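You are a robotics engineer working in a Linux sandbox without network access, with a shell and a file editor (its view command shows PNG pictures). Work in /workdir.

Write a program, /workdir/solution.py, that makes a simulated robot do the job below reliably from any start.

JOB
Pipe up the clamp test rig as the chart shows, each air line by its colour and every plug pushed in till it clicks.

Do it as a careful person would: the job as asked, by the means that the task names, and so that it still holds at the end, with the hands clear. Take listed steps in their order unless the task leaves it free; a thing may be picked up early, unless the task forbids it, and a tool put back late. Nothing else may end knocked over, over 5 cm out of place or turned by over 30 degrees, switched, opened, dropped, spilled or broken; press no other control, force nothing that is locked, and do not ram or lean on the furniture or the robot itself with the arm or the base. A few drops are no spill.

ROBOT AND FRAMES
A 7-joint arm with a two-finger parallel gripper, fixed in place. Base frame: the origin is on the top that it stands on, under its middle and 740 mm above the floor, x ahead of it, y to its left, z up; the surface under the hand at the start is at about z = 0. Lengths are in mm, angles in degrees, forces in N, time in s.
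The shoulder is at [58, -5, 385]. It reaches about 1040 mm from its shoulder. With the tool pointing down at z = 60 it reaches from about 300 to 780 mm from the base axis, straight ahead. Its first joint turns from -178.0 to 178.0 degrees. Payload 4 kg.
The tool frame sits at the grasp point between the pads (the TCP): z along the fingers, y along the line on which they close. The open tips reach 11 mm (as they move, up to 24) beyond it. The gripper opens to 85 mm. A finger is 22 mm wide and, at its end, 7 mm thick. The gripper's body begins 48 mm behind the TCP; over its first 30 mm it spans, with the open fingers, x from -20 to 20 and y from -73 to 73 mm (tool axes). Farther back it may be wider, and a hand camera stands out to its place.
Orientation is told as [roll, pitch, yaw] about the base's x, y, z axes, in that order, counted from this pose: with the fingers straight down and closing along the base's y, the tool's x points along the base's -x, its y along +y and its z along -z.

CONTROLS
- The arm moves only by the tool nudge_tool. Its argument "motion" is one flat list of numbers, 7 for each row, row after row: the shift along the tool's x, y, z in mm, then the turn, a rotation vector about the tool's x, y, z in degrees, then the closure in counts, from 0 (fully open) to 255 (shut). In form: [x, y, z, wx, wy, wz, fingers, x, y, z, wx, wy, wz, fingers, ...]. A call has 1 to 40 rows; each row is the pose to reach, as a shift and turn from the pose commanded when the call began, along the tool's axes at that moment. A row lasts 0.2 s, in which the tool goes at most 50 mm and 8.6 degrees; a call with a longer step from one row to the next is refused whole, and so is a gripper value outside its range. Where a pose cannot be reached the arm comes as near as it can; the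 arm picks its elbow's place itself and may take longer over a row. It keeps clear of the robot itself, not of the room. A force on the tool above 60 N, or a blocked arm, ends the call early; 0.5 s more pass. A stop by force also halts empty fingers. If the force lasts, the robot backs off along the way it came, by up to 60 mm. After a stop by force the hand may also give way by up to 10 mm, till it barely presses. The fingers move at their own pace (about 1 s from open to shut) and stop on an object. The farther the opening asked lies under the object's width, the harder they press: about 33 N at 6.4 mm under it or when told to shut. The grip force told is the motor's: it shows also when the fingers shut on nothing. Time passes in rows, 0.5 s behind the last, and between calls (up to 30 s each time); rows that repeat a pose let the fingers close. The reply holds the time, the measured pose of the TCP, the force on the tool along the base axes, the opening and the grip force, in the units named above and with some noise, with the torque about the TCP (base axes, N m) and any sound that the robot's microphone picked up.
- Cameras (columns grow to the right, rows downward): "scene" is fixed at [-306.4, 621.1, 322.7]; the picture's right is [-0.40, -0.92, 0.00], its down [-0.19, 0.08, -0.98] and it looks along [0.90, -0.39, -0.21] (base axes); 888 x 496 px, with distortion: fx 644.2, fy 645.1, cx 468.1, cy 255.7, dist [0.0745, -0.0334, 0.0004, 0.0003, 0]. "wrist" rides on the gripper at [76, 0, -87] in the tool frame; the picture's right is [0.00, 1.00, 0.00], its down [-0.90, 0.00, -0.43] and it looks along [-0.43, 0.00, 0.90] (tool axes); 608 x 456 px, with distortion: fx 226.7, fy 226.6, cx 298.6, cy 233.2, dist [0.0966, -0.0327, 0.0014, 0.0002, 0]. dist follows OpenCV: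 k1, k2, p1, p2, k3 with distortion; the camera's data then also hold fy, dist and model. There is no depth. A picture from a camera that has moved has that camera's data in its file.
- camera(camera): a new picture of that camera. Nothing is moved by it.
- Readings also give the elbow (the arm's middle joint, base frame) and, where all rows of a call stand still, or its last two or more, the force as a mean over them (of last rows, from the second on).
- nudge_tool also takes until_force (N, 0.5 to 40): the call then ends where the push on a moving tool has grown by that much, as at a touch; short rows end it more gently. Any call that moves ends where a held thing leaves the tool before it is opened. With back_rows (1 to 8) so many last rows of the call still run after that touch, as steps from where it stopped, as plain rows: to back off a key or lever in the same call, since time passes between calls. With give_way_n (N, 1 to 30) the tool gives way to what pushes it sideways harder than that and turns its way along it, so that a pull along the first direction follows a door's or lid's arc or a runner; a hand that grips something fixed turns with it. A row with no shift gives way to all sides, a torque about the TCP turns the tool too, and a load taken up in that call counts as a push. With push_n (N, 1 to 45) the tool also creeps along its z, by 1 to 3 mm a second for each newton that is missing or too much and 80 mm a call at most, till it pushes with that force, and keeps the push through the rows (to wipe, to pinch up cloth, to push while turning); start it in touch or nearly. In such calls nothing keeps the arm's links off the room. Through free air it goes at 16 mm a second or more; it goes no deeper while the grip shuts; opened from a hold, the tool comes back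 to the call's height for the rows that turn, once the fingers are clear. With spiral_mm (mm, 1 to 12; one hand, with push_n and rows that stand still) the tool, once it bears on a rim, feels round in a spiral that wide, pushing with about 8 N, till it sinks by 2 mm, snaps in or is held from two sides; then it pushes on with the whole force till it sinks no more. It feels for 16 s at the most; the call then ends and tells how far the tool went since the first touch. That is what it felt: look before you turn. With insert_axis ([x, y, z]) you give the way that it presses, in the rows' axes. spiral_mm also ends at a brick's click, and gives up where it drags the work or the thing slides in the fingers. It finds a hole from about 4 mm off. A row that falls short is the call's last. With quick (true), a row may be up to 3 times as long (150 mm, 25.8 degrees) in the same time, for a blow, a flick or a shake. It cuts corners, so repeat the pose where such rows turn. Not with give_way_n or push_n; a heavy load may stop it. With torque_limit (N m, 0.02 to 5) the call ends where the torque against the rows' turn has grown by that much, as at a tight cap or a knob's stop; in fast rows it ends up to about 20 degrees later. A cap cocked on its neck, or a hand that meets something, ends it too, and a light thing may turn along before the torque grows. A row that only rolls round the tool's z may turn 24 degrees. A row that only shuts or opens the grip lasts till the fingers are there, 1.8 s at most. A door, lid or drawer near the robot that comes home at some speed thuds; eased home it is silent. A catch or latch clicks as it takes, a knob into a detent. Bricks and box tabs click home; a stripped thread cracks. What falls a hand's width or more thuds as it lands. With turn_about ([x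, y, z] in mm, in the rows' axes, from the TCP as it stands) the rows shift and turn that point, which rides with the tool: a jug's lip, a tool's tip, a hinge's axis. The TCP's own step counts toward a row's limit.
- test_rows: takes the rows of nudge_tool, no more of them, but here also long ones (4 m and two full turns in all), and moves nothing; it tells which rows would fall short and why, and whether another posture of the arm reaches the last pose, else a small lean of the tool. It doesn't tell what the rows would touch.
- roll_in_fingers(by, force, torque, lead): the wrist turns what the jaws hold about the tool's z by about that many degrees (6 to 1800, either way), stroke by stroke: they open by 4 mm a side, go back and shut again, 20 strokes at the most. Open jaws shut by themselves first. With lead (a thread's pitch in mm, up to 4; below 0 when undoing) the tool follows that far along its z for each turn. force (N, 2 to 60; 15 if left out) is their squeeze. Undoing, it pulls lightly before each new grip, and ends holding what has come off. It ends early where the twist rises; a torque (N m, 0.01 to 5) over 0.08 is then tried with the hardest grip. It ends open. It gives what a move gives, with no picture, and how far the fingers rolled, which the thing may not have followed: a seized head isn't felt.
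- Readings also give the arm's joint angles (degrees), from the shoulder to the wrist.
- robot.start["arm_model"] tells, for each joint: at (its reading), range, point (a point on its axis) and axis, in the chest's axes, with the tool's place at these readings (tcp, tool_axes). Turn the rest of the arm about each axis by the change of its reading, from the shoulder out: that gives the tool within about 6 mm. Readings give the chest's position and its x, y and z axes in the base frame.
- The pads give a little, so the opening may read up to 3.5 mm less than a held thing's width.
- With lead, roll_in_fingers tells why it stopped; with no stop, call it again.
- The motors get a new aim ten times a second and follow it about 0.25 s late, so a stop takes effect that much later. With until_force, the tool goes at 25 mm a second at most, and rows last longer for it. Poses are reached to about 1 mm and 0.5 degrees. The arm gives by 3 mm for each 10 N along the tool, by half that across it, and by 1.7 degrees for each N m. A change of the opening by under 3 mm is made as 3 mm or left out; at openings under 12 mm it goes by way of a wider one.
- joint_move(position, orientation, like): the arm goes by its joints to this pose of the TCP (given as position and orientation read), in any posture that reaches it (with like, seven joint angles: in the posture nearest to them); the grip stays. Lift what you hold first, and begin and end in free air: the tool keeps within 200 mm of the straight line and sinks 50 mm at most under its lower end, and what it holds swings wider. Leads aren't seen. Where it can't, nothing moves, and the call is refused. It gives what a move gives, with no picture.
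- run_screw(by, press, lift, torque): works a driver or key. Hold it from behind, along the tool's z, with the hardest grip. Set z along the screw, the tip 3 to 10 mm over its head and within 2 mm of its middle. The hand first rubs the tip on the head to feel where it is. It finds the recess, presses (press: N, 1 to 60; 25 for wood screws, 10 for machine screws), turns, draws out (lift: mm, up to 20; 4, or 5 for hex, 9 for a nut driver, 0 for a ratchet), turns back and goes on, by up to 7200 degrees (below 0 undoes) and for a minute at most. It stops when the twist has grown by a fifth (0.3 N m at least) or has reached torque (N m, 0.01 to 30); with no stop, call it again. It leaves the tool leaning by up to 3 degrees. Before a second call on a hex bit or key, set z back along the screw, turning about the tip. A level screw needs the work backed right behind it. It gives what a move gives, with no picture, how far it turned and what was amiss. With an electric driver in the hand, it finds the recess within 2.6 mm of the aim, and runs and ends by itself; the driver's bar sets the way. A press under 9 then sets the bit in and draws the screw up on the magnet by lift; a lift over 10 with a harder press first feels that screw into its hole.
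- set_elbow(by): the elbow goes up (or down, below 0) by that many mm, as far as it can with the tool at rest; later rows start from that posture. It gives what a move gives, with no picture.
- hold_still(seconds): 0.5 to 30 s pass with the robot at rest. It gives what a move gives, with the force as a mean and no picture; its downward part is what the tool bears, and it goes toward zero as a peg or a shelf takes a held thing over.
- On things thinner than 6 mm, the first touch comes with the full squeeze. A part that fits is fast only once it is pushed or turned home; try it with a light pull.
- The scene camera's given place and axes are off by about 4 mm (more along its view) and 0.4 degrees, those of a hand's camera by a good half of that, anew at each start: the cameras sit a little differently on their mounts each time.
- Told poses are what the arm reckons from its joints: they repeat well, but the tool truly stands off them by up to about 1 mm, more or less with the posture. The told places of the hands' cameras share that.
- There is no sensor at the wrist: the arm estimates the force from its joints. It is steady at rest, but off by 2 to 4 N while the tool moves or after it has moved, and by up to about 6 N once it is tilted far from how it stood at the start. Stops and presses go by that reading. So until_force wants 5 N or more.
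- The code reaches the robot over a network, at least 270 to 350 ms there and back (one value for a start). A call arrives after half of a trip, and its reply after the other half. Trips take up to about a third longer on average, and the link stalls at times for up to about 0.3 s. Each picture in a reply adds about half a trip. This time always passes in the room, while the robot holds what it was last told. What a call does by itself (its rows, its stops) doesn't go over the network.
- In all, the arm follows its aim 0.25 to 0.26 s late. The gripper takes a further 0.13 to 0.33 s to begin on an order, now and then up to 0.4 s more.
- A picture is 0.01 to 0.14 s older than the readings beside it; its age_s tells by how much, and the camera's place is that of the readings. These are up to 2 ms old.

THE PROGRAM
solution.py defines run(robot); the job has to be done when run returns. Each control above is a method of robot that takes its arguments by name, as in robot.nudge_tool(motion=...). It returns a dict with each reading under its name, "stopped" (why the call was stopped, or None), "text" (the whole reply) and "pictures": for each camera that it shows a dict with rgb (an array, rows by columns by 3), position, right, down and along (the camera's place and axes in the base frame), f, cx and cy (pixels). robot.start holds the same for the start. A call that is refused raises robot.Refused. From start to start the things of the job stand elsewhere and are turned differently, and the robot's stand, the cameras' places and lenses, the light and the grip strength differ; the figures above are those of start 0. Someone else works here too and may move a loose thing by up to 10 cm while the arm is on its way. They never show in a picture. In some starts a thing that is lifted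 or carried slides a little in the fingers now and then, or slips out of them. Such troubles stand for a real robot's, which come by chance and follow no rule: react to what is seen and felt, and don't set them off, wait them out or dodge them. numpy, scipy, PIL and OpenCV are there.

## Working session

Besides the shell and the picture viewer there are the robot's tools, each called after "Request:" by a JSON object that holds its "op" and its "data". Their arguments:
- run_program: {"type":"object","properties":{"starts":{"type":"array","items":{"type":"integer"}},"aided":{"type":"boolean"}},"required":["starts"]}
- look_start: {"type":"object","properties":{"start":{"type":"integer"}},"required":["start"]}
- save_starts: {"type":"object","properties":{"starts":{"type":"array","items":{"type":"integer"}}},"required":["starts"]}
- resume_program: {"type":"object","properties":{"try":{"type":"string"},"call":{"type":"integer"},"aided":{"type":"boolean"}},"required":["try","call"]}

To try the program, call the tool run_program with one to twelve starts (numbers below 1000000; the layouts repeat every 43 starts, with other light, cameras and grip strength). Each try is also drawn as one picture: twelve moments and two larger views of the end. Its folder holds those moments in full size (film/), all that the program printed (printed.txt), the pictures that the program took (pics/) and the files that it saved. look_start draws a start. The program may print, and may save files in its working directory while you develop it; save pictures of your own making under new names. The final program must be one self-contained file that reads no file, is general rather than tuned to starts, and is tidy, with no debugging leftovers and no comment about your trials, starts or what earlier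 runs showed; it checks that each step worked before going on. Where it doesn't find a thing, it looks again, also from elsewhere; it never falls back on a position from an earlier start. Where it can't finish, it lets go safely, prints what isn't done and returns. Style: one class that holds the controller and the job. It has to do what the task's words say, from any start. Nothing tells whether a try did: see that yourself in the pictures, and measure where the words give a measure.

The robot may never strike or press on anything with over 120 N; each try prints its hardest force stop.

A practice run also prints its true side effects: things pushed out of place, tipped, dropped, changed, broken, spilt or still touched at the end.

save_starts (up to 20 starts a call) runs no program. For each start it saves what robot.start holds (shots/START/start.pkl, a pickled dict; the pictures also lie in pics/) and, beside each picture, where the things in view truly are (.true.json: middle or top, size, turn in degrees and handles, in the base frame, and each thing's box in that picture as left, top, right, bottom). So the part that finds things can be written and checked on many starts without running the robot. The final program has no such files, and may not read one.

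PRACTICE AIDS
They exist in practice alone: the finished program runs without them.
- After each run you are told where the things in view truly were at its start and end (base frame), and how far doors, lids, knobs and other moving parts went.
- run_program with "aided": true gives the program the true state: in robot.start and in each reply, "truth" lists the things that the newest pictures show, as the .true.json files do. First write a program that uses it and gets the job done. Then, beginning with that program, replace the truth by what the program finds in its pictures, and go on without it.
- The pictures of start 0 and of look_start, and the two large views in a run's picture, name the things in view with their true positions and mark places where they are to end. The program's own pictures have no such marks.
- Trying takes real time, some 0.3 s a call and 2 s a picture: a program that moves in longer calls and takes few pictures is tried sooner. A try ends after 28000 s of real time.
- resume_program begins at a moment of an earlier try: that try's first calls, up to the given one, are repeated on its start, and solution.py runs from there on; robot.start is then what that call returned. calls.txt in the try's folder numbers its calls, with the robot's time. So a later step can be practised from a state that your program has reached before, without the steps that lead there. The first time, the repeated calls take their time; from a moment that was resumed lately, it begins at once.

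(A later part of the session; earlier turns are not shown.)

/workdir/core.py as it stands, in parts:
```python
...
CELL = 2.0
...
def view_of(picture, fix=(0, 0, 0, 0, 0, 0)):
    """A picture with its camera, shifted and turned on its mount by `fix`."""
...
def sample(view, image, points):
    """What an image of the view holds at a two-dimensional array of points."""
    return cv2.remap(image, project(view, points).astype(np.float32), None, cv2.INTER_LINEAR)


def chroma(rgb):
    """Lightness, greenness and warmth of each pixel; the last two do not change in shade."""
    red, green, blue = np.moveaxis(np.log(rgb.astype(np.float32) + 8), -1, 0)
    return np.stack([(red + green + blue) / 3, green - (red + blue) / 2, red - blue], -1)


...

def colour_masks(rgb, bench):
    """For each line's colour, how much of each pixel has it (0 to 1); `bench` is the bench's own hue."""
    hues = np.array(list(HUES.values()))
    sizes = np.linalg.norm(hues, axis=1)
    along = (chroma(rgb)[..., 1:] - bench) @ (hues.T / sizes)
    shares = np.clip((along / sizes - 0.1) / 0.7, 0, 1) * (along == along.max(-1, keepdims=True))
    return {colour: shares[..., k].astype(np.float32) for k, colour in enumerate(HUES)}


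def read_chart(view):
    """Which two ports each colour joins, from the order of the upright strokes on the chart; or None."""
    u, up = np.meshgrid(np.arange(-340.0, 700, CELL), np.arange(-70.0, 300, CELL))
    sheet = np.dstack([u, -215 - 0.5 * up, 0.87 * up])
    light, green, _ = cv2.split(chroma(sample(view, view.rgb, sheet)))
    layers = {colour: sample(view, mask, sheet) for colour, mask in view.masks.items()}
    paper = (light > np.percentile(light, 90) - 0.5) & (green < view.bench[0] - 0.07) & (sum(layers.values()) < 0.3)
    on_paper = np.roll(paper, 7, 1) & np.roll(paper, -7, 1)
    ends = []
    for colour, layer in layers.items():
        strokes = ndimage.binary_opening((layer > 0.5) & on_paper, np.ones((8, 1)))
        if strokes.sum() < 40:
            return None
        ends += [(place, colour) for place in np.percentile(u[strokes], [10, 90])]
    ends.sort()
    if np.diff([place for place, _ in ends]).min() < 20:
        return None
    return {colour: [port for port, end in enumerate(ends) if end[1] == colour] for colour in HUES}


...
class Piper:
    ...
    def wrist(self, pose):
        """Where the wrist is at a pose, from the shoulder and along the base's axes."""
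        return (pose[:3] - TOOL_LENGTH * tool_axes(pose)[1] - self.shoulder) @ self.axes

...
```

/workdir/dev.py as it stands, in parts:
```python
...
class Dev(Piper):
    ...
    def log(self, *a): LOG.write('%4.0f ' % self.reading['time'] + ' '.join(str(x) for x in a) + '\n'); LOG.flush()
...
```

Request:
{"op": "run_program", "data": {"starts": [57,52,56,43,45,46,61,50,47,49,51,53], "aided": true}}

```text
start 57: the program ran to its end; ended at 426 s after 231 calls; force stops 0; side effects: none; picture: runs/014_start57/film.png
truly, at the start (base frame, mm): blue air line middle [436.0, -30.0, 5.0]; blue air plug middle [586.0, -143.0, 8.0], turned -125.0 degrees; blue air plug middle [296.0, 92.0, 14.0], turned -131.0 degrees; red air line middle [303.0, 84.0, 4.0]; red air plug middle [459.0, -18.0, 8.0], turned -123.0 degrees; red air plug middle [144.0, 184.0, 8.0], turned -122.0 degrees; yellow air line middle [571.0, -76.0, 4.0]; yellow air plug middle [690.0, -239.0, 8.0], turned -144.0 degrees; yellow air plug middle [453.0, 88.0, 8.0], turned -144.0 degrees; piping chart middle [263.0, -371.0, 133.0], turned 126.0 degrees
truly, at the end (base frame, mm): blue air line middle [546.0, -114.0, 35.0]; blue air plug middle [527.0, -229.0, 45.0], turned 136.0 degrees; blue air plug middle [421.0, -123.0, 45.0], turned -48.0 degrees; red air line middle [419.0, 15.0, 30.0]; red air plug middle [389.0, -92.0, 45.0], turned 135.0 degrees; red air plug middle [303.0, -6.0, 45.0], turned -44.0 degrees; yellow air line middle [370.0, 70.0, 32.0]; yellow air plug middle [357.0, -60.0, 45.0], turned 137.0 degrees; yellow air plug middle [235.0, 62.0, 45.0], turned -45.0 degrees
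All six plugs have clicked in.

start 52: the program ran to its end; ended at 33 s after 22 calls; force stops 0; side effects: none; picture: runs/014_start52/film.png
truly, at the start (base frame, mm): blue air line middle [559.0, 382.0, 4.0]; blue air plug middle [746.0, 391.0, 8.0], turned -87.0 degrees; blue air plug middle [372.0, 373.0, 8.0], turned -88.0 degrees; red air line middle [362.0, 407.0, 6.0]; red air plug middle [539.0, 347.0, 8.0], turned -116.0 degrees; red air plug middle [186.0, 468.0, 8.0], turned -110.0 degrees; yellow air line middle [560.0, 493.0, 4.0]; yellow air plug middle [761.0, 474.0, 8.0], turned -96.0 degrees; yellow air plug middle [359.0, 513.0, 8.0], turned -96.0 degrees; piping chart middle [562.0, 41.0, 133.0], turned -159.0 degrees
truly, at the end (base frame, mm): blue air line middle [559.0, 382.0, 4.0]; blue air plug middle [746.0, 391.0, 8.0], turned -87.0 degrees; blue air plug middle [372.0, 373.0, 8.0], turned -88.0 degrees; red air line middle [362.0, 407.0, 6.0]; red air plug middle [539.0, 347.0, 8.0], turned -116.0 degrees; red air plug middle [186.0, 468.0, 8.0], turned -110.0 degrees; yellow air line middle [560.0, 493.0, 4.0]; yellow air plug middle [761.0, 474.0, 8.0], turned -96.0 degrees; yellow air plug middle [359.0, 513.0, 8.0], turned -96.0 degrees; piping chart middle [562.0, 41.0, 133.0], turned -159.0 degrees
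Stopped: the chart could not be read.
Not done: no plug has clicked into OUT, P, A, B, CLAMP, FREE.

start 56: the program ran to its end; ended at 712 s after 371 calls; force stops 0; side effects: none; picture: runs/014_start56/film.png
truly, at the start (base frame, mm): blue air line middle [583.0, -166.0, 4.0]; blue air plug middle [722.0, -290.0, 8.0], turned -136.0 degrees; blue air plug middle [431.0, -57.0, 8.0], turned -124.0 degrees; red air line middle [484.0, -38.0, 5.0]; red air plug middle [579.0, -197.0, 8.0], turned -161.0 degrees; red air plug middle [363.0, 104.0, 8.0], turned -133.0 degrees; yellow air line middle [537.0, 21.0, 4.0]; yellow air plug middle [662.0, -137.0, 8.0], turned -142.0 degrees; yellow air plug middle [412.0, 180.0, 8.0], turned -142.0 degrees; piping chart middle [352.0, -306.0, 133.0], turned 134.0 degrees
truly, at the end (base frame, mm): blue air line middle [650.0, -146.0, 36.0]; blue air plug middle [633.0, -265.0, 45.0], turned 136.0 degrees; blue air plug middle [527.0, -159.0, 45.0], turned 136.0 degrees; red air line middle [518.0, -13.0, 38.0]; red air plug middle [495.0, -127.0, 45.0], turned -45.0 degrees; red air plug middle [409.0, -41.0, 45.0], turned -44.0 degrees; yellow air line middle [478.0, 34.0, 35.0]; yellow air plug middle [463.0, -95.0, 45.0], turned 136.0 degrees; yellow air plug middle [341.0, 27.0, 45.0], turned -47.0 degrees; piping chart middle [352.0, -306.0, 133.0], turned 134.0 degrees
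Trying again: stopped in row 3: the held thing left the tool; the commanded pose is now the measured one.
All six plugs have clicked in.

start 43: the program ran to its end; ended at 627 s after 356 calls; force stops 0; side effects: none; picture: runs/014_start43/film.png
truly, at the start (base frame, mm): blue air line middle [608.0, 245.0, 4.0]; blue air plug middle [795.0, 253.0, 8.0], turned -88.0 degrees; blue air plug middle [421.0, 237.0, 8.0], turned -88.0 degrees; red air line middle [365.0, 306.0, 4.0]; red air plug middle [552.0, 308.0, 8.0], turned -90.0 degrees; red air plug middle [178.0, 305.0, 8.0], turned -90.0 degrees; yellow air line middle [546.0, 382.0, 4.0]; yellow air plug middle [748.0, 398.0, 8.0], turned -86.0 degrees; yellow air plug middle [345.0, 366.0, 8.0], turned -86.0 degrees
truly, at the end (base frame, mm): blue air line middle [567.0, 305.0, 36.0]; blue air plug middle [635.0, 210.0, 45.0], turned 178.0 degrees; blue air plug middle [485.0, 210.0, 45.0], turned -2.0 degrees; red air line middle [385.0, 307.0, 32.0]; red air plug middle [440.0, 210.0, 45.0], turned 180.0 degrees; red air plug middle [318.0, 210.0, 45.0], turned 0.0 degrees; yellow air line middle [312.0, 312.0, 36.0]; yellow air plug middle [395.0, 210.0, 45.0], turned -180.0 degrees; yellow air plug middle [222.0, 210.0, 45.0], turned -179.0 degrees
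All six plugs have clicked in.

start 45: the program ran to its end; ended at 370 s after 208 calls; force stops 0; side effects: none; picture: runs/014_start45/film.png
truly, at the start (base frame, mm): blue air line middle [428.0, -18.0, 4.0]; blue air plug middle [307.0, -161.0, 8.0], turned 139.0 degrees; blue air plug middle [544.0, 129.0, 8.0], turned 144.0 degrees; red air line middle [583.0, 173.0, 4.0]; red air plug middle [485.0, 14.0, 8.0], turned 148.0 degrees; red air plug middle [680.0, 333.0, 8.0], turned 149.0 degrees; yellow air line middle [539.0, -38.0, 4.0]; yellow air plug middle [405.0, -190.0, 8.0], turned 138.0 degrees; yellow air plug middle [673.0, 113.0, 8.0], turned 138.0 degrees
truly, at the end (base frame, mm): blue air line middle [380.0, -51.0, 32.0]; blue air plug middle [265.0, -32.0, 45.0], turned 49.0 degrees; blue air plug middle [371.0, 74.0, 45.0], turned -133.0 degrees; red air line middle [510.0, 76.0, 35.0]; red air plug middle [403.0, 106.0, 45.0], turned 43.0 degrees; red air plug middle [489.0, 192.0, 45.0], turned -135.0 degrees; yellow air line middle [563.0, 124.0, 31.0]; yellow air plug middle [435.0, 138.0, 45.0], turned 45.0 degrees; yellow air plug middle [557.0, 260.0, 45.0], turned -135.0 degrees
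All six plugs have clicked in.

start 46: the program ran to its end; ended at 514 s after 289 calls; force stops 0; side effects: none; picture: runs/014_start46/film.png
truly, at the start (base frame, mm): blue air line middle [516.0, 288.0, 4.0]; blue air plug middle [699.0, 330.0, 8.0], turned -74.0 degrees; blue air plug middle [331.0, 258.0, 8.0], turned -81.0 degrees; red air line middle [319.0, 334.0, 7.0]; red air plug middle [502.0, 373.0, 8.0], turned -79.0 degrees; red air plug middle [134.0, 315.0, 8.0], turned -87.0 degrees; yellow air line middle [390.0, 358.0, 4.0]; yellow air plug middle [590.0, 380.0, 8.0], turned -73.0 degrees; yellow air plug middle [191.0, 381.0, 8.0], turned -100.0 degrees
truly, at the end (base frame, mm): blue air line middle [566.0, 306.0, 35.0]; blue air plug middle [635.0, 210.0, 45.0], turned -179.0 degrees; blue air plug middle [485.0, 210.0, 45.0], turned -2.0 degrees; red air line middle [385.0, 307.0, 34.0]; red air plug middle [440.0, 210.0, 45.0], turned -179.0 degrees; red air plug middle [318.0, 210.0, 45.0], turned -1.0 degrees; yellow air line middle [315.0, 311.0, 30.0]; yellow air plug middle [395.0, 210.0, 45.0], turned -179.0 degrees; yellow air plug middle [222.0, 210.0, 45.0], turned 1.0 degrees; piping chart middle [385.0, -66.0, 133.0], turned 164.0 degrees
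All six plugs have clicked in.

start 61: the program ran to its end; ended at 571 s after 331 calls; force stops 0; side effects: none; picture: runs/014_start61/film.png
truly, at the start (base frame, mm): blue air line middle [438.0, 252.0, 4.0]; blue air plug middle [625.0, 245.0, 8.0], turned -92.0 degrees; blue air plug middle [251.0, 260.0, 8.0], turned -92.0 degrees; red air line middle [439.0, 355.0, 6.0]; red air plug middle [609.0, 430.0, 8.0], turned -59.0 degrees; red air plug middle [258.0, 316.0, 8.0], turned -84.0 degrees; yellow air line middle [521.0, 354.0, 4.0]; yellow air plug middle [718.0, 310.0, 8.0], turned -105.0 degrees; yellow air plug middle [322.0, 386.0, 8.0], turned -98.0 degrees; piping chart middle [422.0, -100.0, 133.0], turned -175.0 degrees
truly, at the end (base frame, mm): blue air line middle [566.0, 306.0, 36.0]; blue air plug middle [635.0, 210.0, 45.0], turned 180.0 degrees; blue air plug middle [485.0, 210.0, 45.0], turned -1.0 degrees; red air line middle [385.0, 307.0, 34.0]; red air plug middle [440.0, 210.0, 45.0], turned -179.0 degrees; red air plug middle [318.0, 210.0, 45.0], turned -1.0 degrees; yellow air line middle [316.0, 311.0, 32.0]; yellow air plug middle [395.0, 210.0, 45.0], turned -179.0 degrees; yellow air plug middle [222.0, 210.0, 45.0], turned -63.0 degrees
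Trying again: the fingers came down on something.
All six plugs have clicked in.

start 50: the program ran to its end; ended at 456 s after 237 calls; force stops 0; side effects: none; picture: runs/014_start50/film.png
truly, at the start (base frame, mm): blue air line middle [491.0, -130.0, 4.0]; blue air plug middle [631.0, -254.0, 8.0], turned -132.0 degrees; blue air plug middle [351.0, -6.0, 8.0], turned -132.0 degrees; red air line middle [425.0, -24.0, 4.0]; red air plug middle [575.0, -134.0, 8.0], turned -128.0 degrees; red air plug middle [273.0, 86.0, 8.0], turned -126.0 degrees; yellow air line middle [581.0, -173.0, 5.0]; yellow air plug middle [709.0, -330.0, 8.0], turned -140.0 degrees; yellow air plug middle [464.0, -9.0, 8.0], turned -155.0 degrees; piping chart middle [284.0, -356.0, 133.0], turned 148.0 degrees
truly, at the end (base frame, mm): blue air line middle [582.0, -150.0, 34.0]; blue air plug middle [562.0, -265.0, 45.0], turned 135.0 degrees; blue air plug middle [456.0, -159.0, 45.0], turned -45.0 degrees; red air line middle [454.0, -20.0, 31.0]; red air plug middle [425.0, -127.0, 45.0], turned 136.0 degrees; red air plug middle [338.0, -41.0, 45.0], turned -44.0 degrees; yellow air line middle [407.0, 33.0, 32.0]; yellow air plug middle [392.0, -95.0, 45.0], turned 136.0 degrees; yellow air plug middle [270.0, 27.0, 45.0], turned -44.0 degrees; piping chart middle [284.0, -356.0, 133.0], turned 148.0 degrees
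Trying again: stopped in row 4: the held thing left the tool; the commanded pose is now the measured one.
All six plugs have clicked in.

start 47: the program ran to its end; ended at 438 s after 234 calls; force stops 0; side effects: none; picture: runs/014_start47/film.png
truly, at the start (base frame, mm): blue air line middle [466.0, 37.0, 4.0]; blue air plug middle [344.0, -105.0, 8.0], turned 138.0 degrees; blue air plug middle [588.0, 179.0, 8.0], turned 139.0 degrees; red air line middle [523.0, 80.0, 6.0]; red air plug middle [380.0, -41.0, 8.0], turned 124.0 degrees; red air plug middle [664.0, 203.0, 8.0], turned 132.0 degrees; yellow air line middle [497.0, -50.0, 4.0]; yellow air plug middle [361.0, -199.0, 8.0], turned 138.0 degrees; yellow air plug middle [634.0, 99.0, 8.0], turned 138.0 degrees; piping chart middle [280.0, 401.0, 133.0], turned 47.0 degrees
truly, at the end (base frame, mm): blue air line middle [380.0, -51.0, 32.0]; blue air plug middle [265.0, -32.0, 45.0], turned 50.0 degrees; blue air plug middle [371.0, 74.0, 45.0], turned -133.0 degrees; red air line middle [511.0, 77.0, 33.0]; red air plug middle [403.0, 106.0, 45.0], turned 47.0 degrees; red air plug middle [490.0, 192.0, 45.0], turned -133.0 degrees; yellow air line middle [563.0, 124.0, 30.0]; yellow air plug middle [435.0, 138.0, 45.0], turned 47.0 degrees; yellow air plug middle [557.0, 260.0, 45.0], turned -136.0 degrees
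All six plugs have clicked in.

start 49: the program ran to its end; ended at 473 s after 254 calls; force stops 0; side effects: none; picture: runs/014_start49/film.png
truly, at the start (base frame, mm): blue air line middle [521.0, -99.0, 4.0]; blue air plug middle [673.0, -208.0, 8.0], turned -126.0 degrees; blue air plug middle [369.0, 10.0, 8.0], turned -126.0 degrees; red air line middle [405.0, 29.0, 4.0]; red air plug middle [562.0, -72.0, 8.0], turned -123.0 degrees; red air plug middle [248.0, 130.0, 8.0], turned -123.0 degrees; yellow air line middle [647.0, -99.0, 4.0]; yellow air plug middle [790.0, -241.0, 8.0], turned -135.0 degrees; yellow air plug middle [503.0, 43.0, 8.0], turned -135.0 degrees
truly, at the end (base frame, mm): blue air line middle [617.0, -185.0, 33.0]; blue air plug middle [598.0, -300.0, 45.0], turned 136.0 degrees; blue air plug middle [492.0, -194.0, 45.0], turned -45.0 degrees; red air line middle [489.0, -55.0, 30.0]; red air plug middle [460.0, -162.0, 45.0], turned 137.0 degrees; red air plug middle [373.0, -76.0, 45.0], turned -43.0 degrees; yellow air line middle [442.0, -2.0, 32.0]; yellow air plug middle [428.0, -131.0, 45.0], turned 135.0 degrees; yellow air plug middle [306.0, -8.0, 44.0], turned -43.0 degrees
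Trying again: stopped in row 4: the held thing left the tool; the commanded pose is now the measured one.
All six plugs have clicked in.

start 51: the program ran to its end; ended at 389 s after 209 calls; force stops 0; side effects: none; picture: runs/014_start51/film.png
truly, at the start (base frame, mm): blue air line middle [593.0, -223.0, 4.0]; blue air plug middle [733.0, -347.0, 8.0], turned -132.0 degrees; blue air plug middle [454.0, -99.0, 8.0], turned -133.0 degrees; red air line middle [462.0, -90.0, 5.0]; red air plug middle [576.0, -237.0, 8.0], turned -151.0 degrees; red air plug middle [341.0, 53.0, 8.0], turned -139.0 degrees; yellow air line middle [628.0, -187.0, 4.0]; yellow air plug middle [776.0, -324.0, 8.0], turned -133.0 degrees; yellow air plug middle [480.0, -49.0, 8.0], turned -133.0 degrees; piping chart middle [298.0, -375.0, 133.0], turned 125.0 degrees
truly, at the end (base frame, mm): blue air line middle [610.0, -176.0, 40.0]; blue air plug middle [598.0, -300.0, 45.0], turned 137.0 degrees; blue air plug middle [492.0, -194.0, 45.0], turned 134.0 degrees; red air line middle [490.0, -56.0, 32.0]; red air plug middle [460.0, -162.0, 45.0], turned -176.0 degrees; red air plug middle [374.0, -76.0, 45.0], turned -45.0 degrees; yellow air line middle [442.0, -3.0, 32.0]; yellow air plug middle [428.0, -131.0, 45.0], turned 135.0 degrees; yellow air plug middle [306.0, -8.0, 45.0], turned -44.0 degrees; piping chart middle [298.0, -375.0, 133.0], turned 125.0 degrees
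Trying again: stopped in row 3: the held thing left the tool; the commanded pose is now the measured one.
All six plugs have clicked in.

start 53: the program ran to its end; ended at 554 s after 301 calls; force stops 0; side effects: none; picture: runs/014_start53/film.png
truly, at the start (base frame, mm): blue air line middle [496.0, -122.0, 4.0]; blue air plug middle [645.0, -233.0, 8.0], turned -131.0 degrees; blue air plug middle [337.0, -24.0, 8.0], turned -120.0 degrees; red air line middle [457.0, -24.0, 4.0]; red air plug middle [594.0, -152.0, 8.0], turned -133.0 degrees; red air plug middle [317.0, 100.0, 8.0], turned -131.0 degrees; yellow air line middle [566.0, -43.0, 4.0]; yellow air plug middle [714.0, -180.0, 8.0], turned -133.0 degrees; yellow air plug middle [419.0, 95.0, 8.0], turned -133.0 degrees
truly, at the end (base frame, mm): blue air line middle [571.0, -139.0, 41.0]; blue air plug middle [562.0, -265.0, 45.0], turned -45.0 degrees; blue air plug middle [456.0, -159.0, 45.0], turned 136.0 degrees; red air line middle [454.0, -20.0, 31.0]; red air plug middle [424.0, -127.0, 45.0], turned 135.0 degrees; red air plug middle [338.0, -41.0, 45.0], turned -44.0 degrees; yellow air line middle [408.0, 32.0, 32.0]; yellow air plug middle [393.0, -95.0, 45.0], turned 136.0 degrees; yellow air plug middle [270.0, 27.0, 45.0], turned -45.0 degrees; piping chart middle [318.0, -353.0, 133.0], turned 141.0 degrees
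Trying again: the fingers did not close on the line.
All six plugs have clicked in.
```

```bash
cd /workdir; ls runs/014_start52/pics runs/013_start52/pics | head -60; for s in 57 56 43 45 46 61 50 47 49 51 53; do echo "== $s"; grep -e END -e 'MOVE FAILED' -e MAST -e TROUBLE -e AGAIN -e NOCLICK runs/014_start$s/log.txt | cut -c1-150 | head -12; done; grep TRUE runs/014_start{61,51}/log.txt
```

```text
runs/013_start52/pics:
000_scene.json
000_scene.png
000_wrist.json
000_wrist.png
004_wrist.json
004_wrist.png
006_wrist.json
006_wrist.png
009_wrist.json
009_wrist.png
011_wrist.json
011_wrist.png
014_wrist.json
014_wrist.png
016_wrist.json
016_wrist.png
019_wrist.json
019_wrist.png
021_wrist.json
021_wrist.png
023_wrist.json
023_wrist.png
030_wrist.json
030_wrist.png
053_wrist.json
053_wrist.png
055_wrist.json
055_wrist.png
070_wrist.json
070_wrist.png
073_wrist.json
073_wrist.png
087_wrist.json
087_wrist.png
089_wrist.json
089_wrist.png
115_wrist.json
115_wrist.png
117_wrist.json
117_wrist.png
131_wrist.json
131_wrist.png
134_wrist.json
134_wrist.png
141_wrist.json
141_wrist.png
153_wrist.json
153_wrist.png
165_wrist.json
165_wrist.png
168_wrist.json
168_wrist.png
176_wrist.json
176_wrist.png
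187_wrist.json
187_wrist.png
193_wrist.json
193_wrist.png
213_wrist.json
== 57
 424 END 6 mast 147 None
== 56
 345    MOVE FAILED (300 90 35 356 0 -24) -> (300 88 35 356 -0 -24) (30 63 31 94 -17 48 -37) stopped in row 3: the held thing left the tool; the comma
 345  TROUBLE stopped in row 3: the held thing left the tool; the commanded pose is now the measured one
 465  PLUG blue 0 True NOCLICK
 487  AGAIN 0 True
 710 END 6 mast 177 None
== 43
 106    MAST 94 (645 222 82 360 12 0) (98 46 11 112 -45 29 -49)
 115    MAST 94 (622 221 138 360 12 0) (98 39 16 112 -38 37 -53)
 116    MAST 93 (622 220 151 360 12 0) (99 38 16 112 -37 39 -55)
 158    MAST 90 (568 180 140 360 0 -0) (100 35 15 119 -19 28 -70)
 159    MAST 88 (567 180 150 360 0 0) (100 34 16 119 -18 30 -70)
 243  PLUG blue 0 False NOCLICK
 556  PLUG yellow 3 True NOCLICK
 576  AGAIN 3 True
 626 END 6 mast 88 None
== 45
 369 END 6 mast 202 None
== 46
 123    MAST 91 (565 223 140 360 0 0) (99 38 15 111 -18 33 -71)
 124    MAST 90 (564 223 150 360 0 0) (99 37 16 111 -17 34 -72)
 512 END 6 mast 90 None
== 61
 161    MAST 87 (583 232 148 362 -1 0) (100 38 13 110 -13 34 -82)
 163    MAST 89 (583 232 132 362 -1 0) (100 40 12 110 -13 32 -81)
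 186    MAST 94 (569 220 138 360 -1 -0) (98 38 12 112 -13 32 -77)
 188    MAST 93 (570 219 147 360 -1 -0) (99 37 13 112 -13 33 -78)
 306  TROUBLE the fingers came down on something
 570 END 6 mast 87 None
== 50
  48    MOVE FAILED (244 121 79 373 0 -0) -> (244 121 79 373 0 -0) (-1 45 3 114 -6 21 -51) stopped in row 4: the held thing left the tool; the command
  48  TROUBLE stopped in row 4: the held thing left the tool; the commanded pose is now the measured one
 454 END 6 mast 167 None
== 47
 437 END 6 mast 205 None
== 49
 104    MOVE FAILED (545 75 82 348 -0 -10) -> (545 74 80 348 0 -10) (45 42 10 138 -19 11 -51) stopped in row 4: the held thing left the tool; the comm
 104  TROUBLE stopped in row 4: the held thing left the tool; the commanded pose is now the measured one
 471 END 6 mast 176 None
== 51
 142    MOVE FAILED (207 90 32 190 0 24) -> (206 96 37 190 0 24) (4 63 12 82 5 54 125) stopped in row 3: the held thing left the tool; the commande
 142  TROUBLE stopped in row 3: the held thing left the tool; the commanded pose is now the measured one
 387 END 6 mast 167 None
== 53
  45  TROUBLE the fingers did not close on the line
 414  PLUG red 2 True NOCLICK
 436  AGAIN 2 True
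 552 END 6 mast 165 None
runs/014_start61/log.txt: 570 TRUE blue [('(-0.1 11.9 45.0)', -90, 89), ('(149.9 12.0 45.0)', 91, 89)]
runs/014_start61/log.txt: 570 TRUE red [('(194.9 12.1 45.0)', -91, 91), ('(316.9 12.2 45.0)', 91, 89)]
runs/014_start61/log.txt: 570 TRUE yellow [('(239.9 12.1 45.0)', -91, 91), ('(412.9 12.2 45.0)', 153, 89)]
runs/014_start51/log.txt: 387 TRUE blue [('(0.8 10.8 45.0)', -92, 89), ('(150.7 10.9 45.0)', -89, 91)]
runs/014_start51/log.txt: 387 TRUE red [('(196.0 10.9 45.0)', -139, 91), ('(317.6 10.9 45.0)', 90, 90)]
runs/014_start51/log.txt: 387 TRUE yellow [('(240.5 10.2 45.0)', -90, 90), ('(413.7 11.0 45.0)', 89, 91)]
```

```bash
cd /workdir && ls runs/014_start52/pics | grep png; cat runs/014_start52/log.txt; python - <<'E'
import cv2,glob,numpy as np
f=sorted(glob.glob('runs/014_start52/pics/*wrist.png'))[-5:-1]
print(f)
ims=[cv2.imread(x) for x in f]
cv2.imwrite('/tmp/a.png',np.vstack([np.hstack(ims[:2]),np.hstack(ims[2:])]))
E
```

```text
000_scene.png
000_wrist.png
004_wrist.png
006_wrist.png
009_wrist.png
011_wrist.png
014_wrist.png
016_wrist.png
019_wrist.png
021_wrist.png
023_wrist.png
027_wrist.png
  33 END 0 mast 195 None
  33 TRUE blue [('(-111.1 93.0 8.0)', 177, 90), ('(262.9 75.1 8.0)', 178, 90)]
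  33 TRUE red [('(95.9 49.1 8.0)', -154, 86), ('(448.9 170.1 8.0)', -160, 90)]
  33 TRUE yellow [('(-126.1 176.0 8.0)', -174, 90), ('(275.9 215.1 8.0)', -174, 90)]
['runs/014_start52/pics/016_wrist.png', 'runs/014_start52/pics/019_wrist.png', 'runs/014_start52/pics/021_wrist.png', 'runs/014_start52/pics/023_wrist.png']
```

View /tmp/a.png

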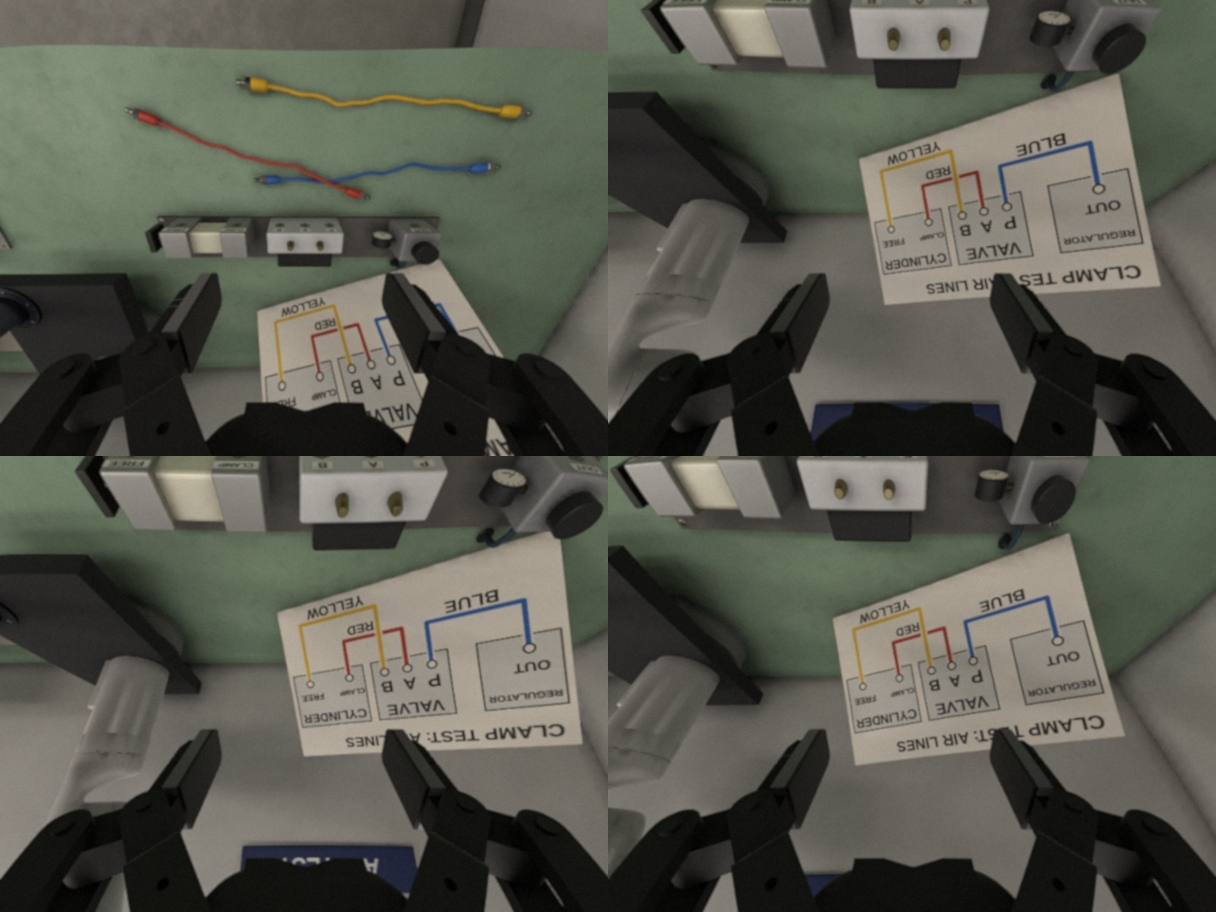

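```bash
cd /workdir && cat > tch.py <<'E'
import glob, json, ast, os, sys
import numpy as np, cv2
import core
from core import *
def load(f):
    d=json.load(open(f[:-4]+'.json')); d['rgb']=cv2.imread(f)[...,::-1].copy(); return d
def views():
    for run in sorted(glob.glob('runs/0*_start*')):
        lg=run+'/log.txt'
        if run.endswith('014_start52'): lg='runs/013_start52/log.txt'
        if not os.path.exists(lg): continue
        l=[x for x in open(lg) if ' RIG {' in x]
        if not l: continue
        d=ast.literal_eval(l[0].split('RIG ')[1]); O,A=np.array(d['O']),np.array(d['A'])
        for f in sorted(glob.glob(run+'/pics/*wrist.png'))[:14]:
            v=view_of(load(f),d['fix']); v.place,v.axes=A@(v.place-O),v.axes@A.T
            if v.axes[2][1]<-0.6 and v.place[2]>330:
                v.bench=np.array(d['bench']); v.masks=colour_masks(v.rgb,v.bench); v.det=np.linalg.det(A); v.flip=bool(np.cross(A[1],[0,0,1])@A[0]>0); yield f,v
if __name__=='__main__':
    import pickle
    V=list(views()); pickle.dump(V,open('/tmp/charts.pkl','wb')); print(len(V))
    for f,v in V:
        r=read_chart(v)
        if r not in ({'blue': [0, 1], 'red': [2, 4], 'yellow': [3, 5]},{'blue': [4, 5], 'red': [1, 3], 'yellow': [0, 2]}): print(f,r)
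E
python tch.py; python - <<'E'
import pickle,numpy as np,cv2
from core import *
V=pickle.load(open('/tmp/charts.pkl','rb'))
ims=[]
for f,view in [x for x in V if 'start52' in x[0]]:
    u, up = np.meshgrid(np.arange(-340.0, 700, CELL), np.arange(-70.0, 300, CELL))
    sheet = np.dstack([u, -215 - 0.5 * up, 0.87 * up])
    rgb=sample(view, view.rgb, sheet)
    light, green, _ = cv2.split(chroma(rgb))
    layers = {colour: sample(view, mask, sheet) for colour, mask in view.masks.items()}
    paper = (light > np.percentile(light, 90) - 0.5) & (green < view.bench[0] - 0.07) & (sum(layers.values()) < 0.3)
    on_paper = np.roll(paper, 7, 1) & np.roll(paper, -7, 1)
    m=np.dstack([paper*80]*3).astype(np.uint8)
    for (colour, layer),c in zip(layers.items(),[(0,0,255),(255,0,0),(255,255,0)]):
        strokes = ndimage.binary_opening((layer > 0.5) & on_paper, np.ones((8, 1)))
        m[layer>0.5]=np.array(c)//2; m[strokes]=c
        print(f,colour,strokes.sum(),np.percentile(u[strokes], [10, 90]))
    ims.append(np.hstack([rgb,m])[::-1])
cv2.imwrite('/tmp/a.png',np.vstack(ims)[...,::-1])
E
```

```text
34
runs/013_start52/pics/019_wrist.png None
runs/014_start52/pics/019_wrist.png None
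runs/014_start52/pics/021_wrist.png None
runs/014_start52/pics/023_wrist.png None
runs/014_start52/pics/027_wrist.png None
runs/013_start52/pics/019_wrist.png blue 209 [-150.   24.]
runs/013_start52/pics/019_wrist.png red 139 [ 60. 172.]
runs/013_start52/pics/019_wrist.png yellow 84 [102. 118.]
runs/013_start52/pics/021_wrist.png blue 224 [-164.   16.]
runs/013_start52/pics/021_wrist.png red 152 [ 54. 170.]
runs/013_start52/pics/021_wrist.png yellow 107 [ 98. 254.]
runs/014_start52/pics/019_wrist.png blue 201 [-150.   24.]
runs/014_start52/pics/019_wrist.png red 140 [ 60. 172.]
runs/014_start52/pics/019_wrist.png yellow 66 [102. 118.]
runs/014_start52/pics/021_wrist.png blue 227 [-164.   16.]
runs/014_start52/pics/021_wrist.png red 150 [ 54. 170.]
runs/014_start52/pics/021_wrist.png yellow 91 [ 96. 112.]
runs/014_start52/pics/023_wrist.png blue 189 [-136.   32.]
runs/014_start52/pics/023_wrist.png red 128 [ 68. 176.]
runs/014_start52/pics/023_wrist.png yellow 60 [108. 122.]
runs/014_start52/pics/027_wrist.png blue 190 [-136.   32.]
runs/014_start52/pics/027_wrist.png red 129 [ 68. 176.]
runs/014_start52/pics/027_wrist.png yellow 62 [108. 122.]
```

View /tmp/a.png

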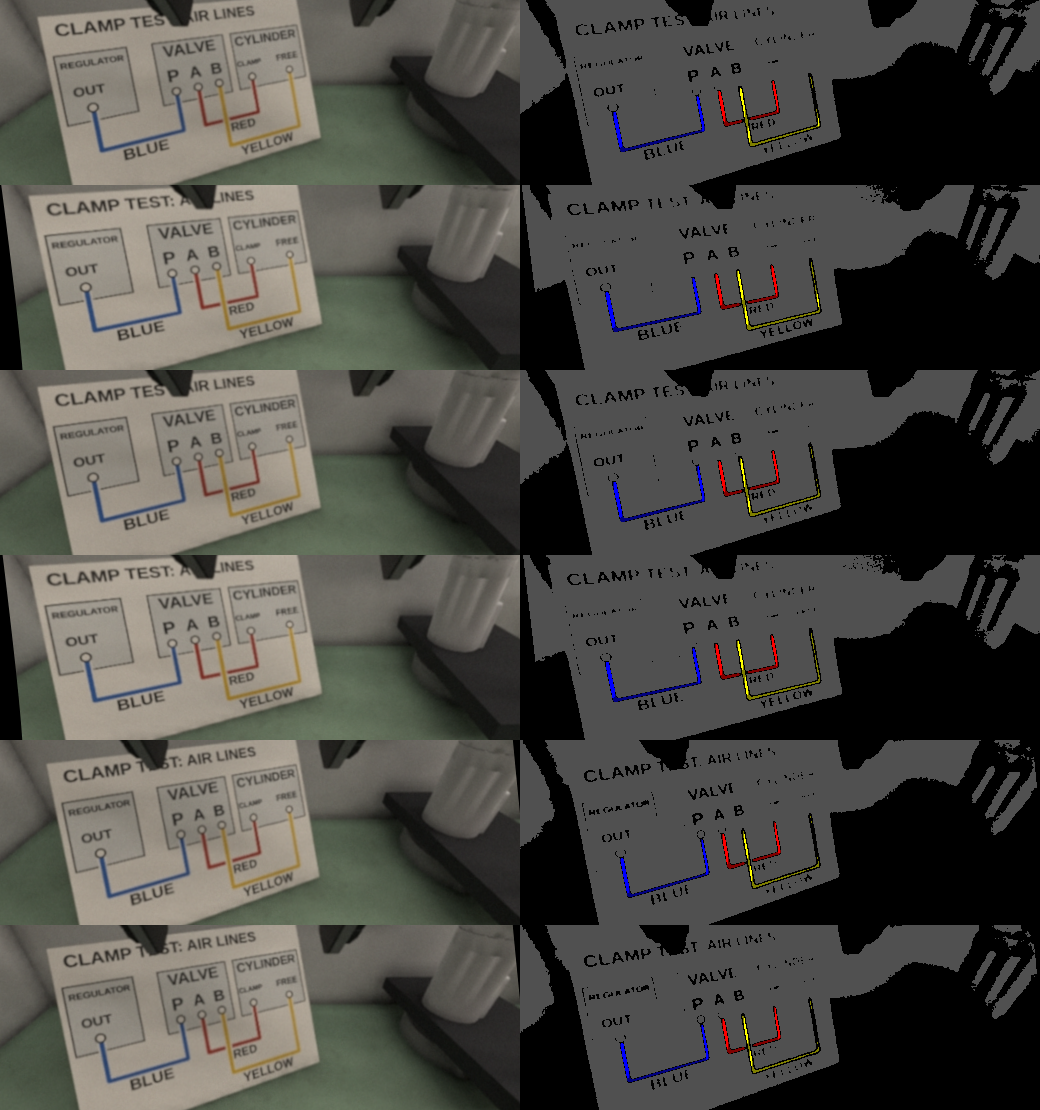

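```bash
cd /workdir && python - <<'E'
s=open('core.py').read()
a=s.index("    sheet = np.dstack([u, -215"); b=s.index("    ends.sort()")
s=s[:a]+'''    rgb = sample(view, view.rgb, np.dstack([u, -215 - 0.5 * up, 0.87 * up]))
    light, green, warm = cv2.split(chroma(rgb))
    paper = (light > np.percentile(light, 90) - 0.6) & (green < view.bench[0] - 0.07) & (abs(warm - view.bench[1]) < 0.4)
    if not paper.any():
        return None
    white = paper & (light >= np.percentile(light[paper], 70))
    layers = colour_masks(rgb, np.median([green[white], warm[white]], axis=1))
    paper &= sum(layers.values()) < 0.15
    ends = []
    for colour, layer in layers.items():
        parts, _ = ndimage.label((layer > 0.2) & np.roll(paper, 7, 1) & np.roll(paper, -7, 1), np.ones((3, 3)))
        strokes = np.isin(parts, [k for k, (rows, _) in enumerate(ndimage.find_objects(parts), 1)
                                  if rows.stop - rows.start > 10])
        if strokes.sum() < 40:
            return None
        ends += [(place, colour) for place in np.percentile(u[strokes], [6, 94])]
'''+s[b:]
s=s.replace('''def colour_masks(rgb, bench):
    """For each line's colour, how much of each pixel has it (0 to 1); `bench` is the bench's own hue."""''','''def colour_masks(rgb, ground):
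    """For each line's colour, how much of each pixel has it (0 to 1); `ground` is the background's own hue."""''').replace("along = (chroma(rgb)[..., 1:] - bench) @","along = (chroma(rgb)[..., 1:] - ground) @")
s=s.replace("if np.diff([place for place, _ in ends]).min() < 20:","if np.diff([place for place, _ in ends]).min() < 16:")
open('core.py','w').write(s)
E
cat > tch2.py <<'E'
import pickle,numpy as np,cv2,copy,collections
from core import *
V=pickle.load(open('/tmp/charts.pkl','rb'))
rng=np.random.default_rng(0)
good=({'blue': [0, 1], 'red': [2, 4], 'yellow': [3, 5]},{'blue': [4, 5], 'red': [1, 3], 'yellow': [0, 2]})
for name,blur,noise,gain,sat in (('plain',0,0,0,1),('blur',0.8,0,0,1),('blur1.3',1.3,0,0,1),('noise',0,5,0,1),('cast',0.5,3,0.12,1),('desat',0.5,3,0.1,0.7),('sat',0,3,0.1,1.3)):
    c=collections.Counter()
    for f,v in V:
        w=copy.copy(v); im=v.rgb.astype(np.float32)
        if blur: im=cv2.GaussianBlur(im,(0,0),blur)
        m=im.mean(-1,keepdims=True); im=m+(im-m)*sat
        g=np.exp(rng.uniform(-gain,gain,3)); im=im*g*np.exp(rng.uniform(-3*gain,2*gain))+rng.normal(0,1,im.shape)*noise
        l=np.log(g)*0.92; w.bench=v.bench*sat+[l[1]-(l[0]+l[2])/2,l[0]-l[2]]
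        w.rgb=im.clip(0,255).astype(np.uint8)
        r=read_chart(w); c['ok' if r in good else 'none' if r is None else 'WRONG']+=1
        if r not in good: print('  ',name,f,r)
    print(name,dict(c))
E
python tch2.py
```

```text
plain {'ok': 34}
blur {'ok': 34}
blur1.3 {'ok': 34}
noise {'ok': 34}
cast {'ok': 34}
   desat runs/011_start14/pics/021_wrist.png None
   desat runs/011_start17/pics/020_wrist.png None
   desat runs/013_start57/pics/023_wrist.png None
   desat runs/013_start67/pics/019_wrist.png None
   desat runs/014_start43/pics/019_wrist.png None
   desat runs/014_start51/pics/022_wrist.png None
   desat runs/014_start52/pics/021_wrist.png None
   desat runs/014_start52/pics/023_wrist.png None
   desat runs/014_start52/pics/027_wrist.png {'blue': [0, 1], 'red': [2, 5], 'yellow': [3, 4]}
   desat runs/014_start53/pics/020_wrist.png None
desat {'ok': 24, 'none': 9, 'WRONG': 1}
sat {'ok': 34}
```

```bash
cd /workdir && python - <<'E'
import pickle,numpy as np,cv2,copy
from core import *
V=pickle.load(open('/tmp/charts.pkl','rb'))
ims=[]
for f,v in V:
    if not any(k in f for k in ('014_start52/pics/027','011_start17/pics/020','014_start43/pics/019','014_start51/pics/022')): continue
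    view=copy.copy(v); im=cv2.GaussianBlur(v.rgb.astype(np.float32),(0,0),.5); m=im.mean(-1,keepdims=True); view.rgb=(m+(im-m)*.7+np.random.normal(0,3,im.shape)).clip(0,255).astype(np.uint8); view.bench=v.bench*.7
    u, up = np.meshgrid(np.arange(-340.0, 700, CELL), np.arange(-70.0, 300, CELL))
    rgb = sample(view, view.rgb, np.dstack([u, -215 - 0.5 * up, 0.87 * up]))
    light, green, warm = cv2.split(chroma(rgb))
    paper = (light > np.percentile(light, 90) - 0.6) & (green < view.bench[0] - 0.07) & (abs(warm - view.bench[1]) < 0.4)
    white = paper & (light >= np.percentile(light[paper], 70))
    layers = colour_masks(rgb, np.median([green[white], warm[white]], axis=1))
    print(f,v.bench,np.median([green[white], warm[white]], axis=1))
    paper &= sum(layers.values()) < 0.15
    m=np.dstack([paper*80]*3).astype(np.uint8)
    for (colour, layer),c in zip(layers.items(),[(0,0,255),(255,0,0),(255,255,0)]):
        parts, _ = ndimage.label((layer > 0.2) & np.roll(paper, 7, 1) & np.roll(paper, -7, 1), np.ones((3, 3)))
        strokes = np.isin(parts, [k for k, (rows, _) in enumerate(ndimage.find_objects(parts), 1) if rows.stop - rows.start > 10])
        m[layer>0.2]=np.array(c)//2; m[strokes]=c
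    ims.append(np.hstack([rgb,m])[::-1])
cv2.imwrite('/tmp/a.png',np.vstack(ims)[...,::-1])
E
```

```text
runs/011_start17/pics/020_wrist.png [0.14721155 0.10451269] [0.01302481 0.11294031]
runs/014_start43/pics/019_wrist.png [0.16626024 0.12188959] [0.02716064 0.1280818 ]
runs/014_start51/pics/022_wrist.png [0.14269447 0.05557013] [0.01062822 0.07958746]
runs/014_start52/pics/027_wrist.png [0.14223862 0.06899261] [0.00781488 0.09763813]
```

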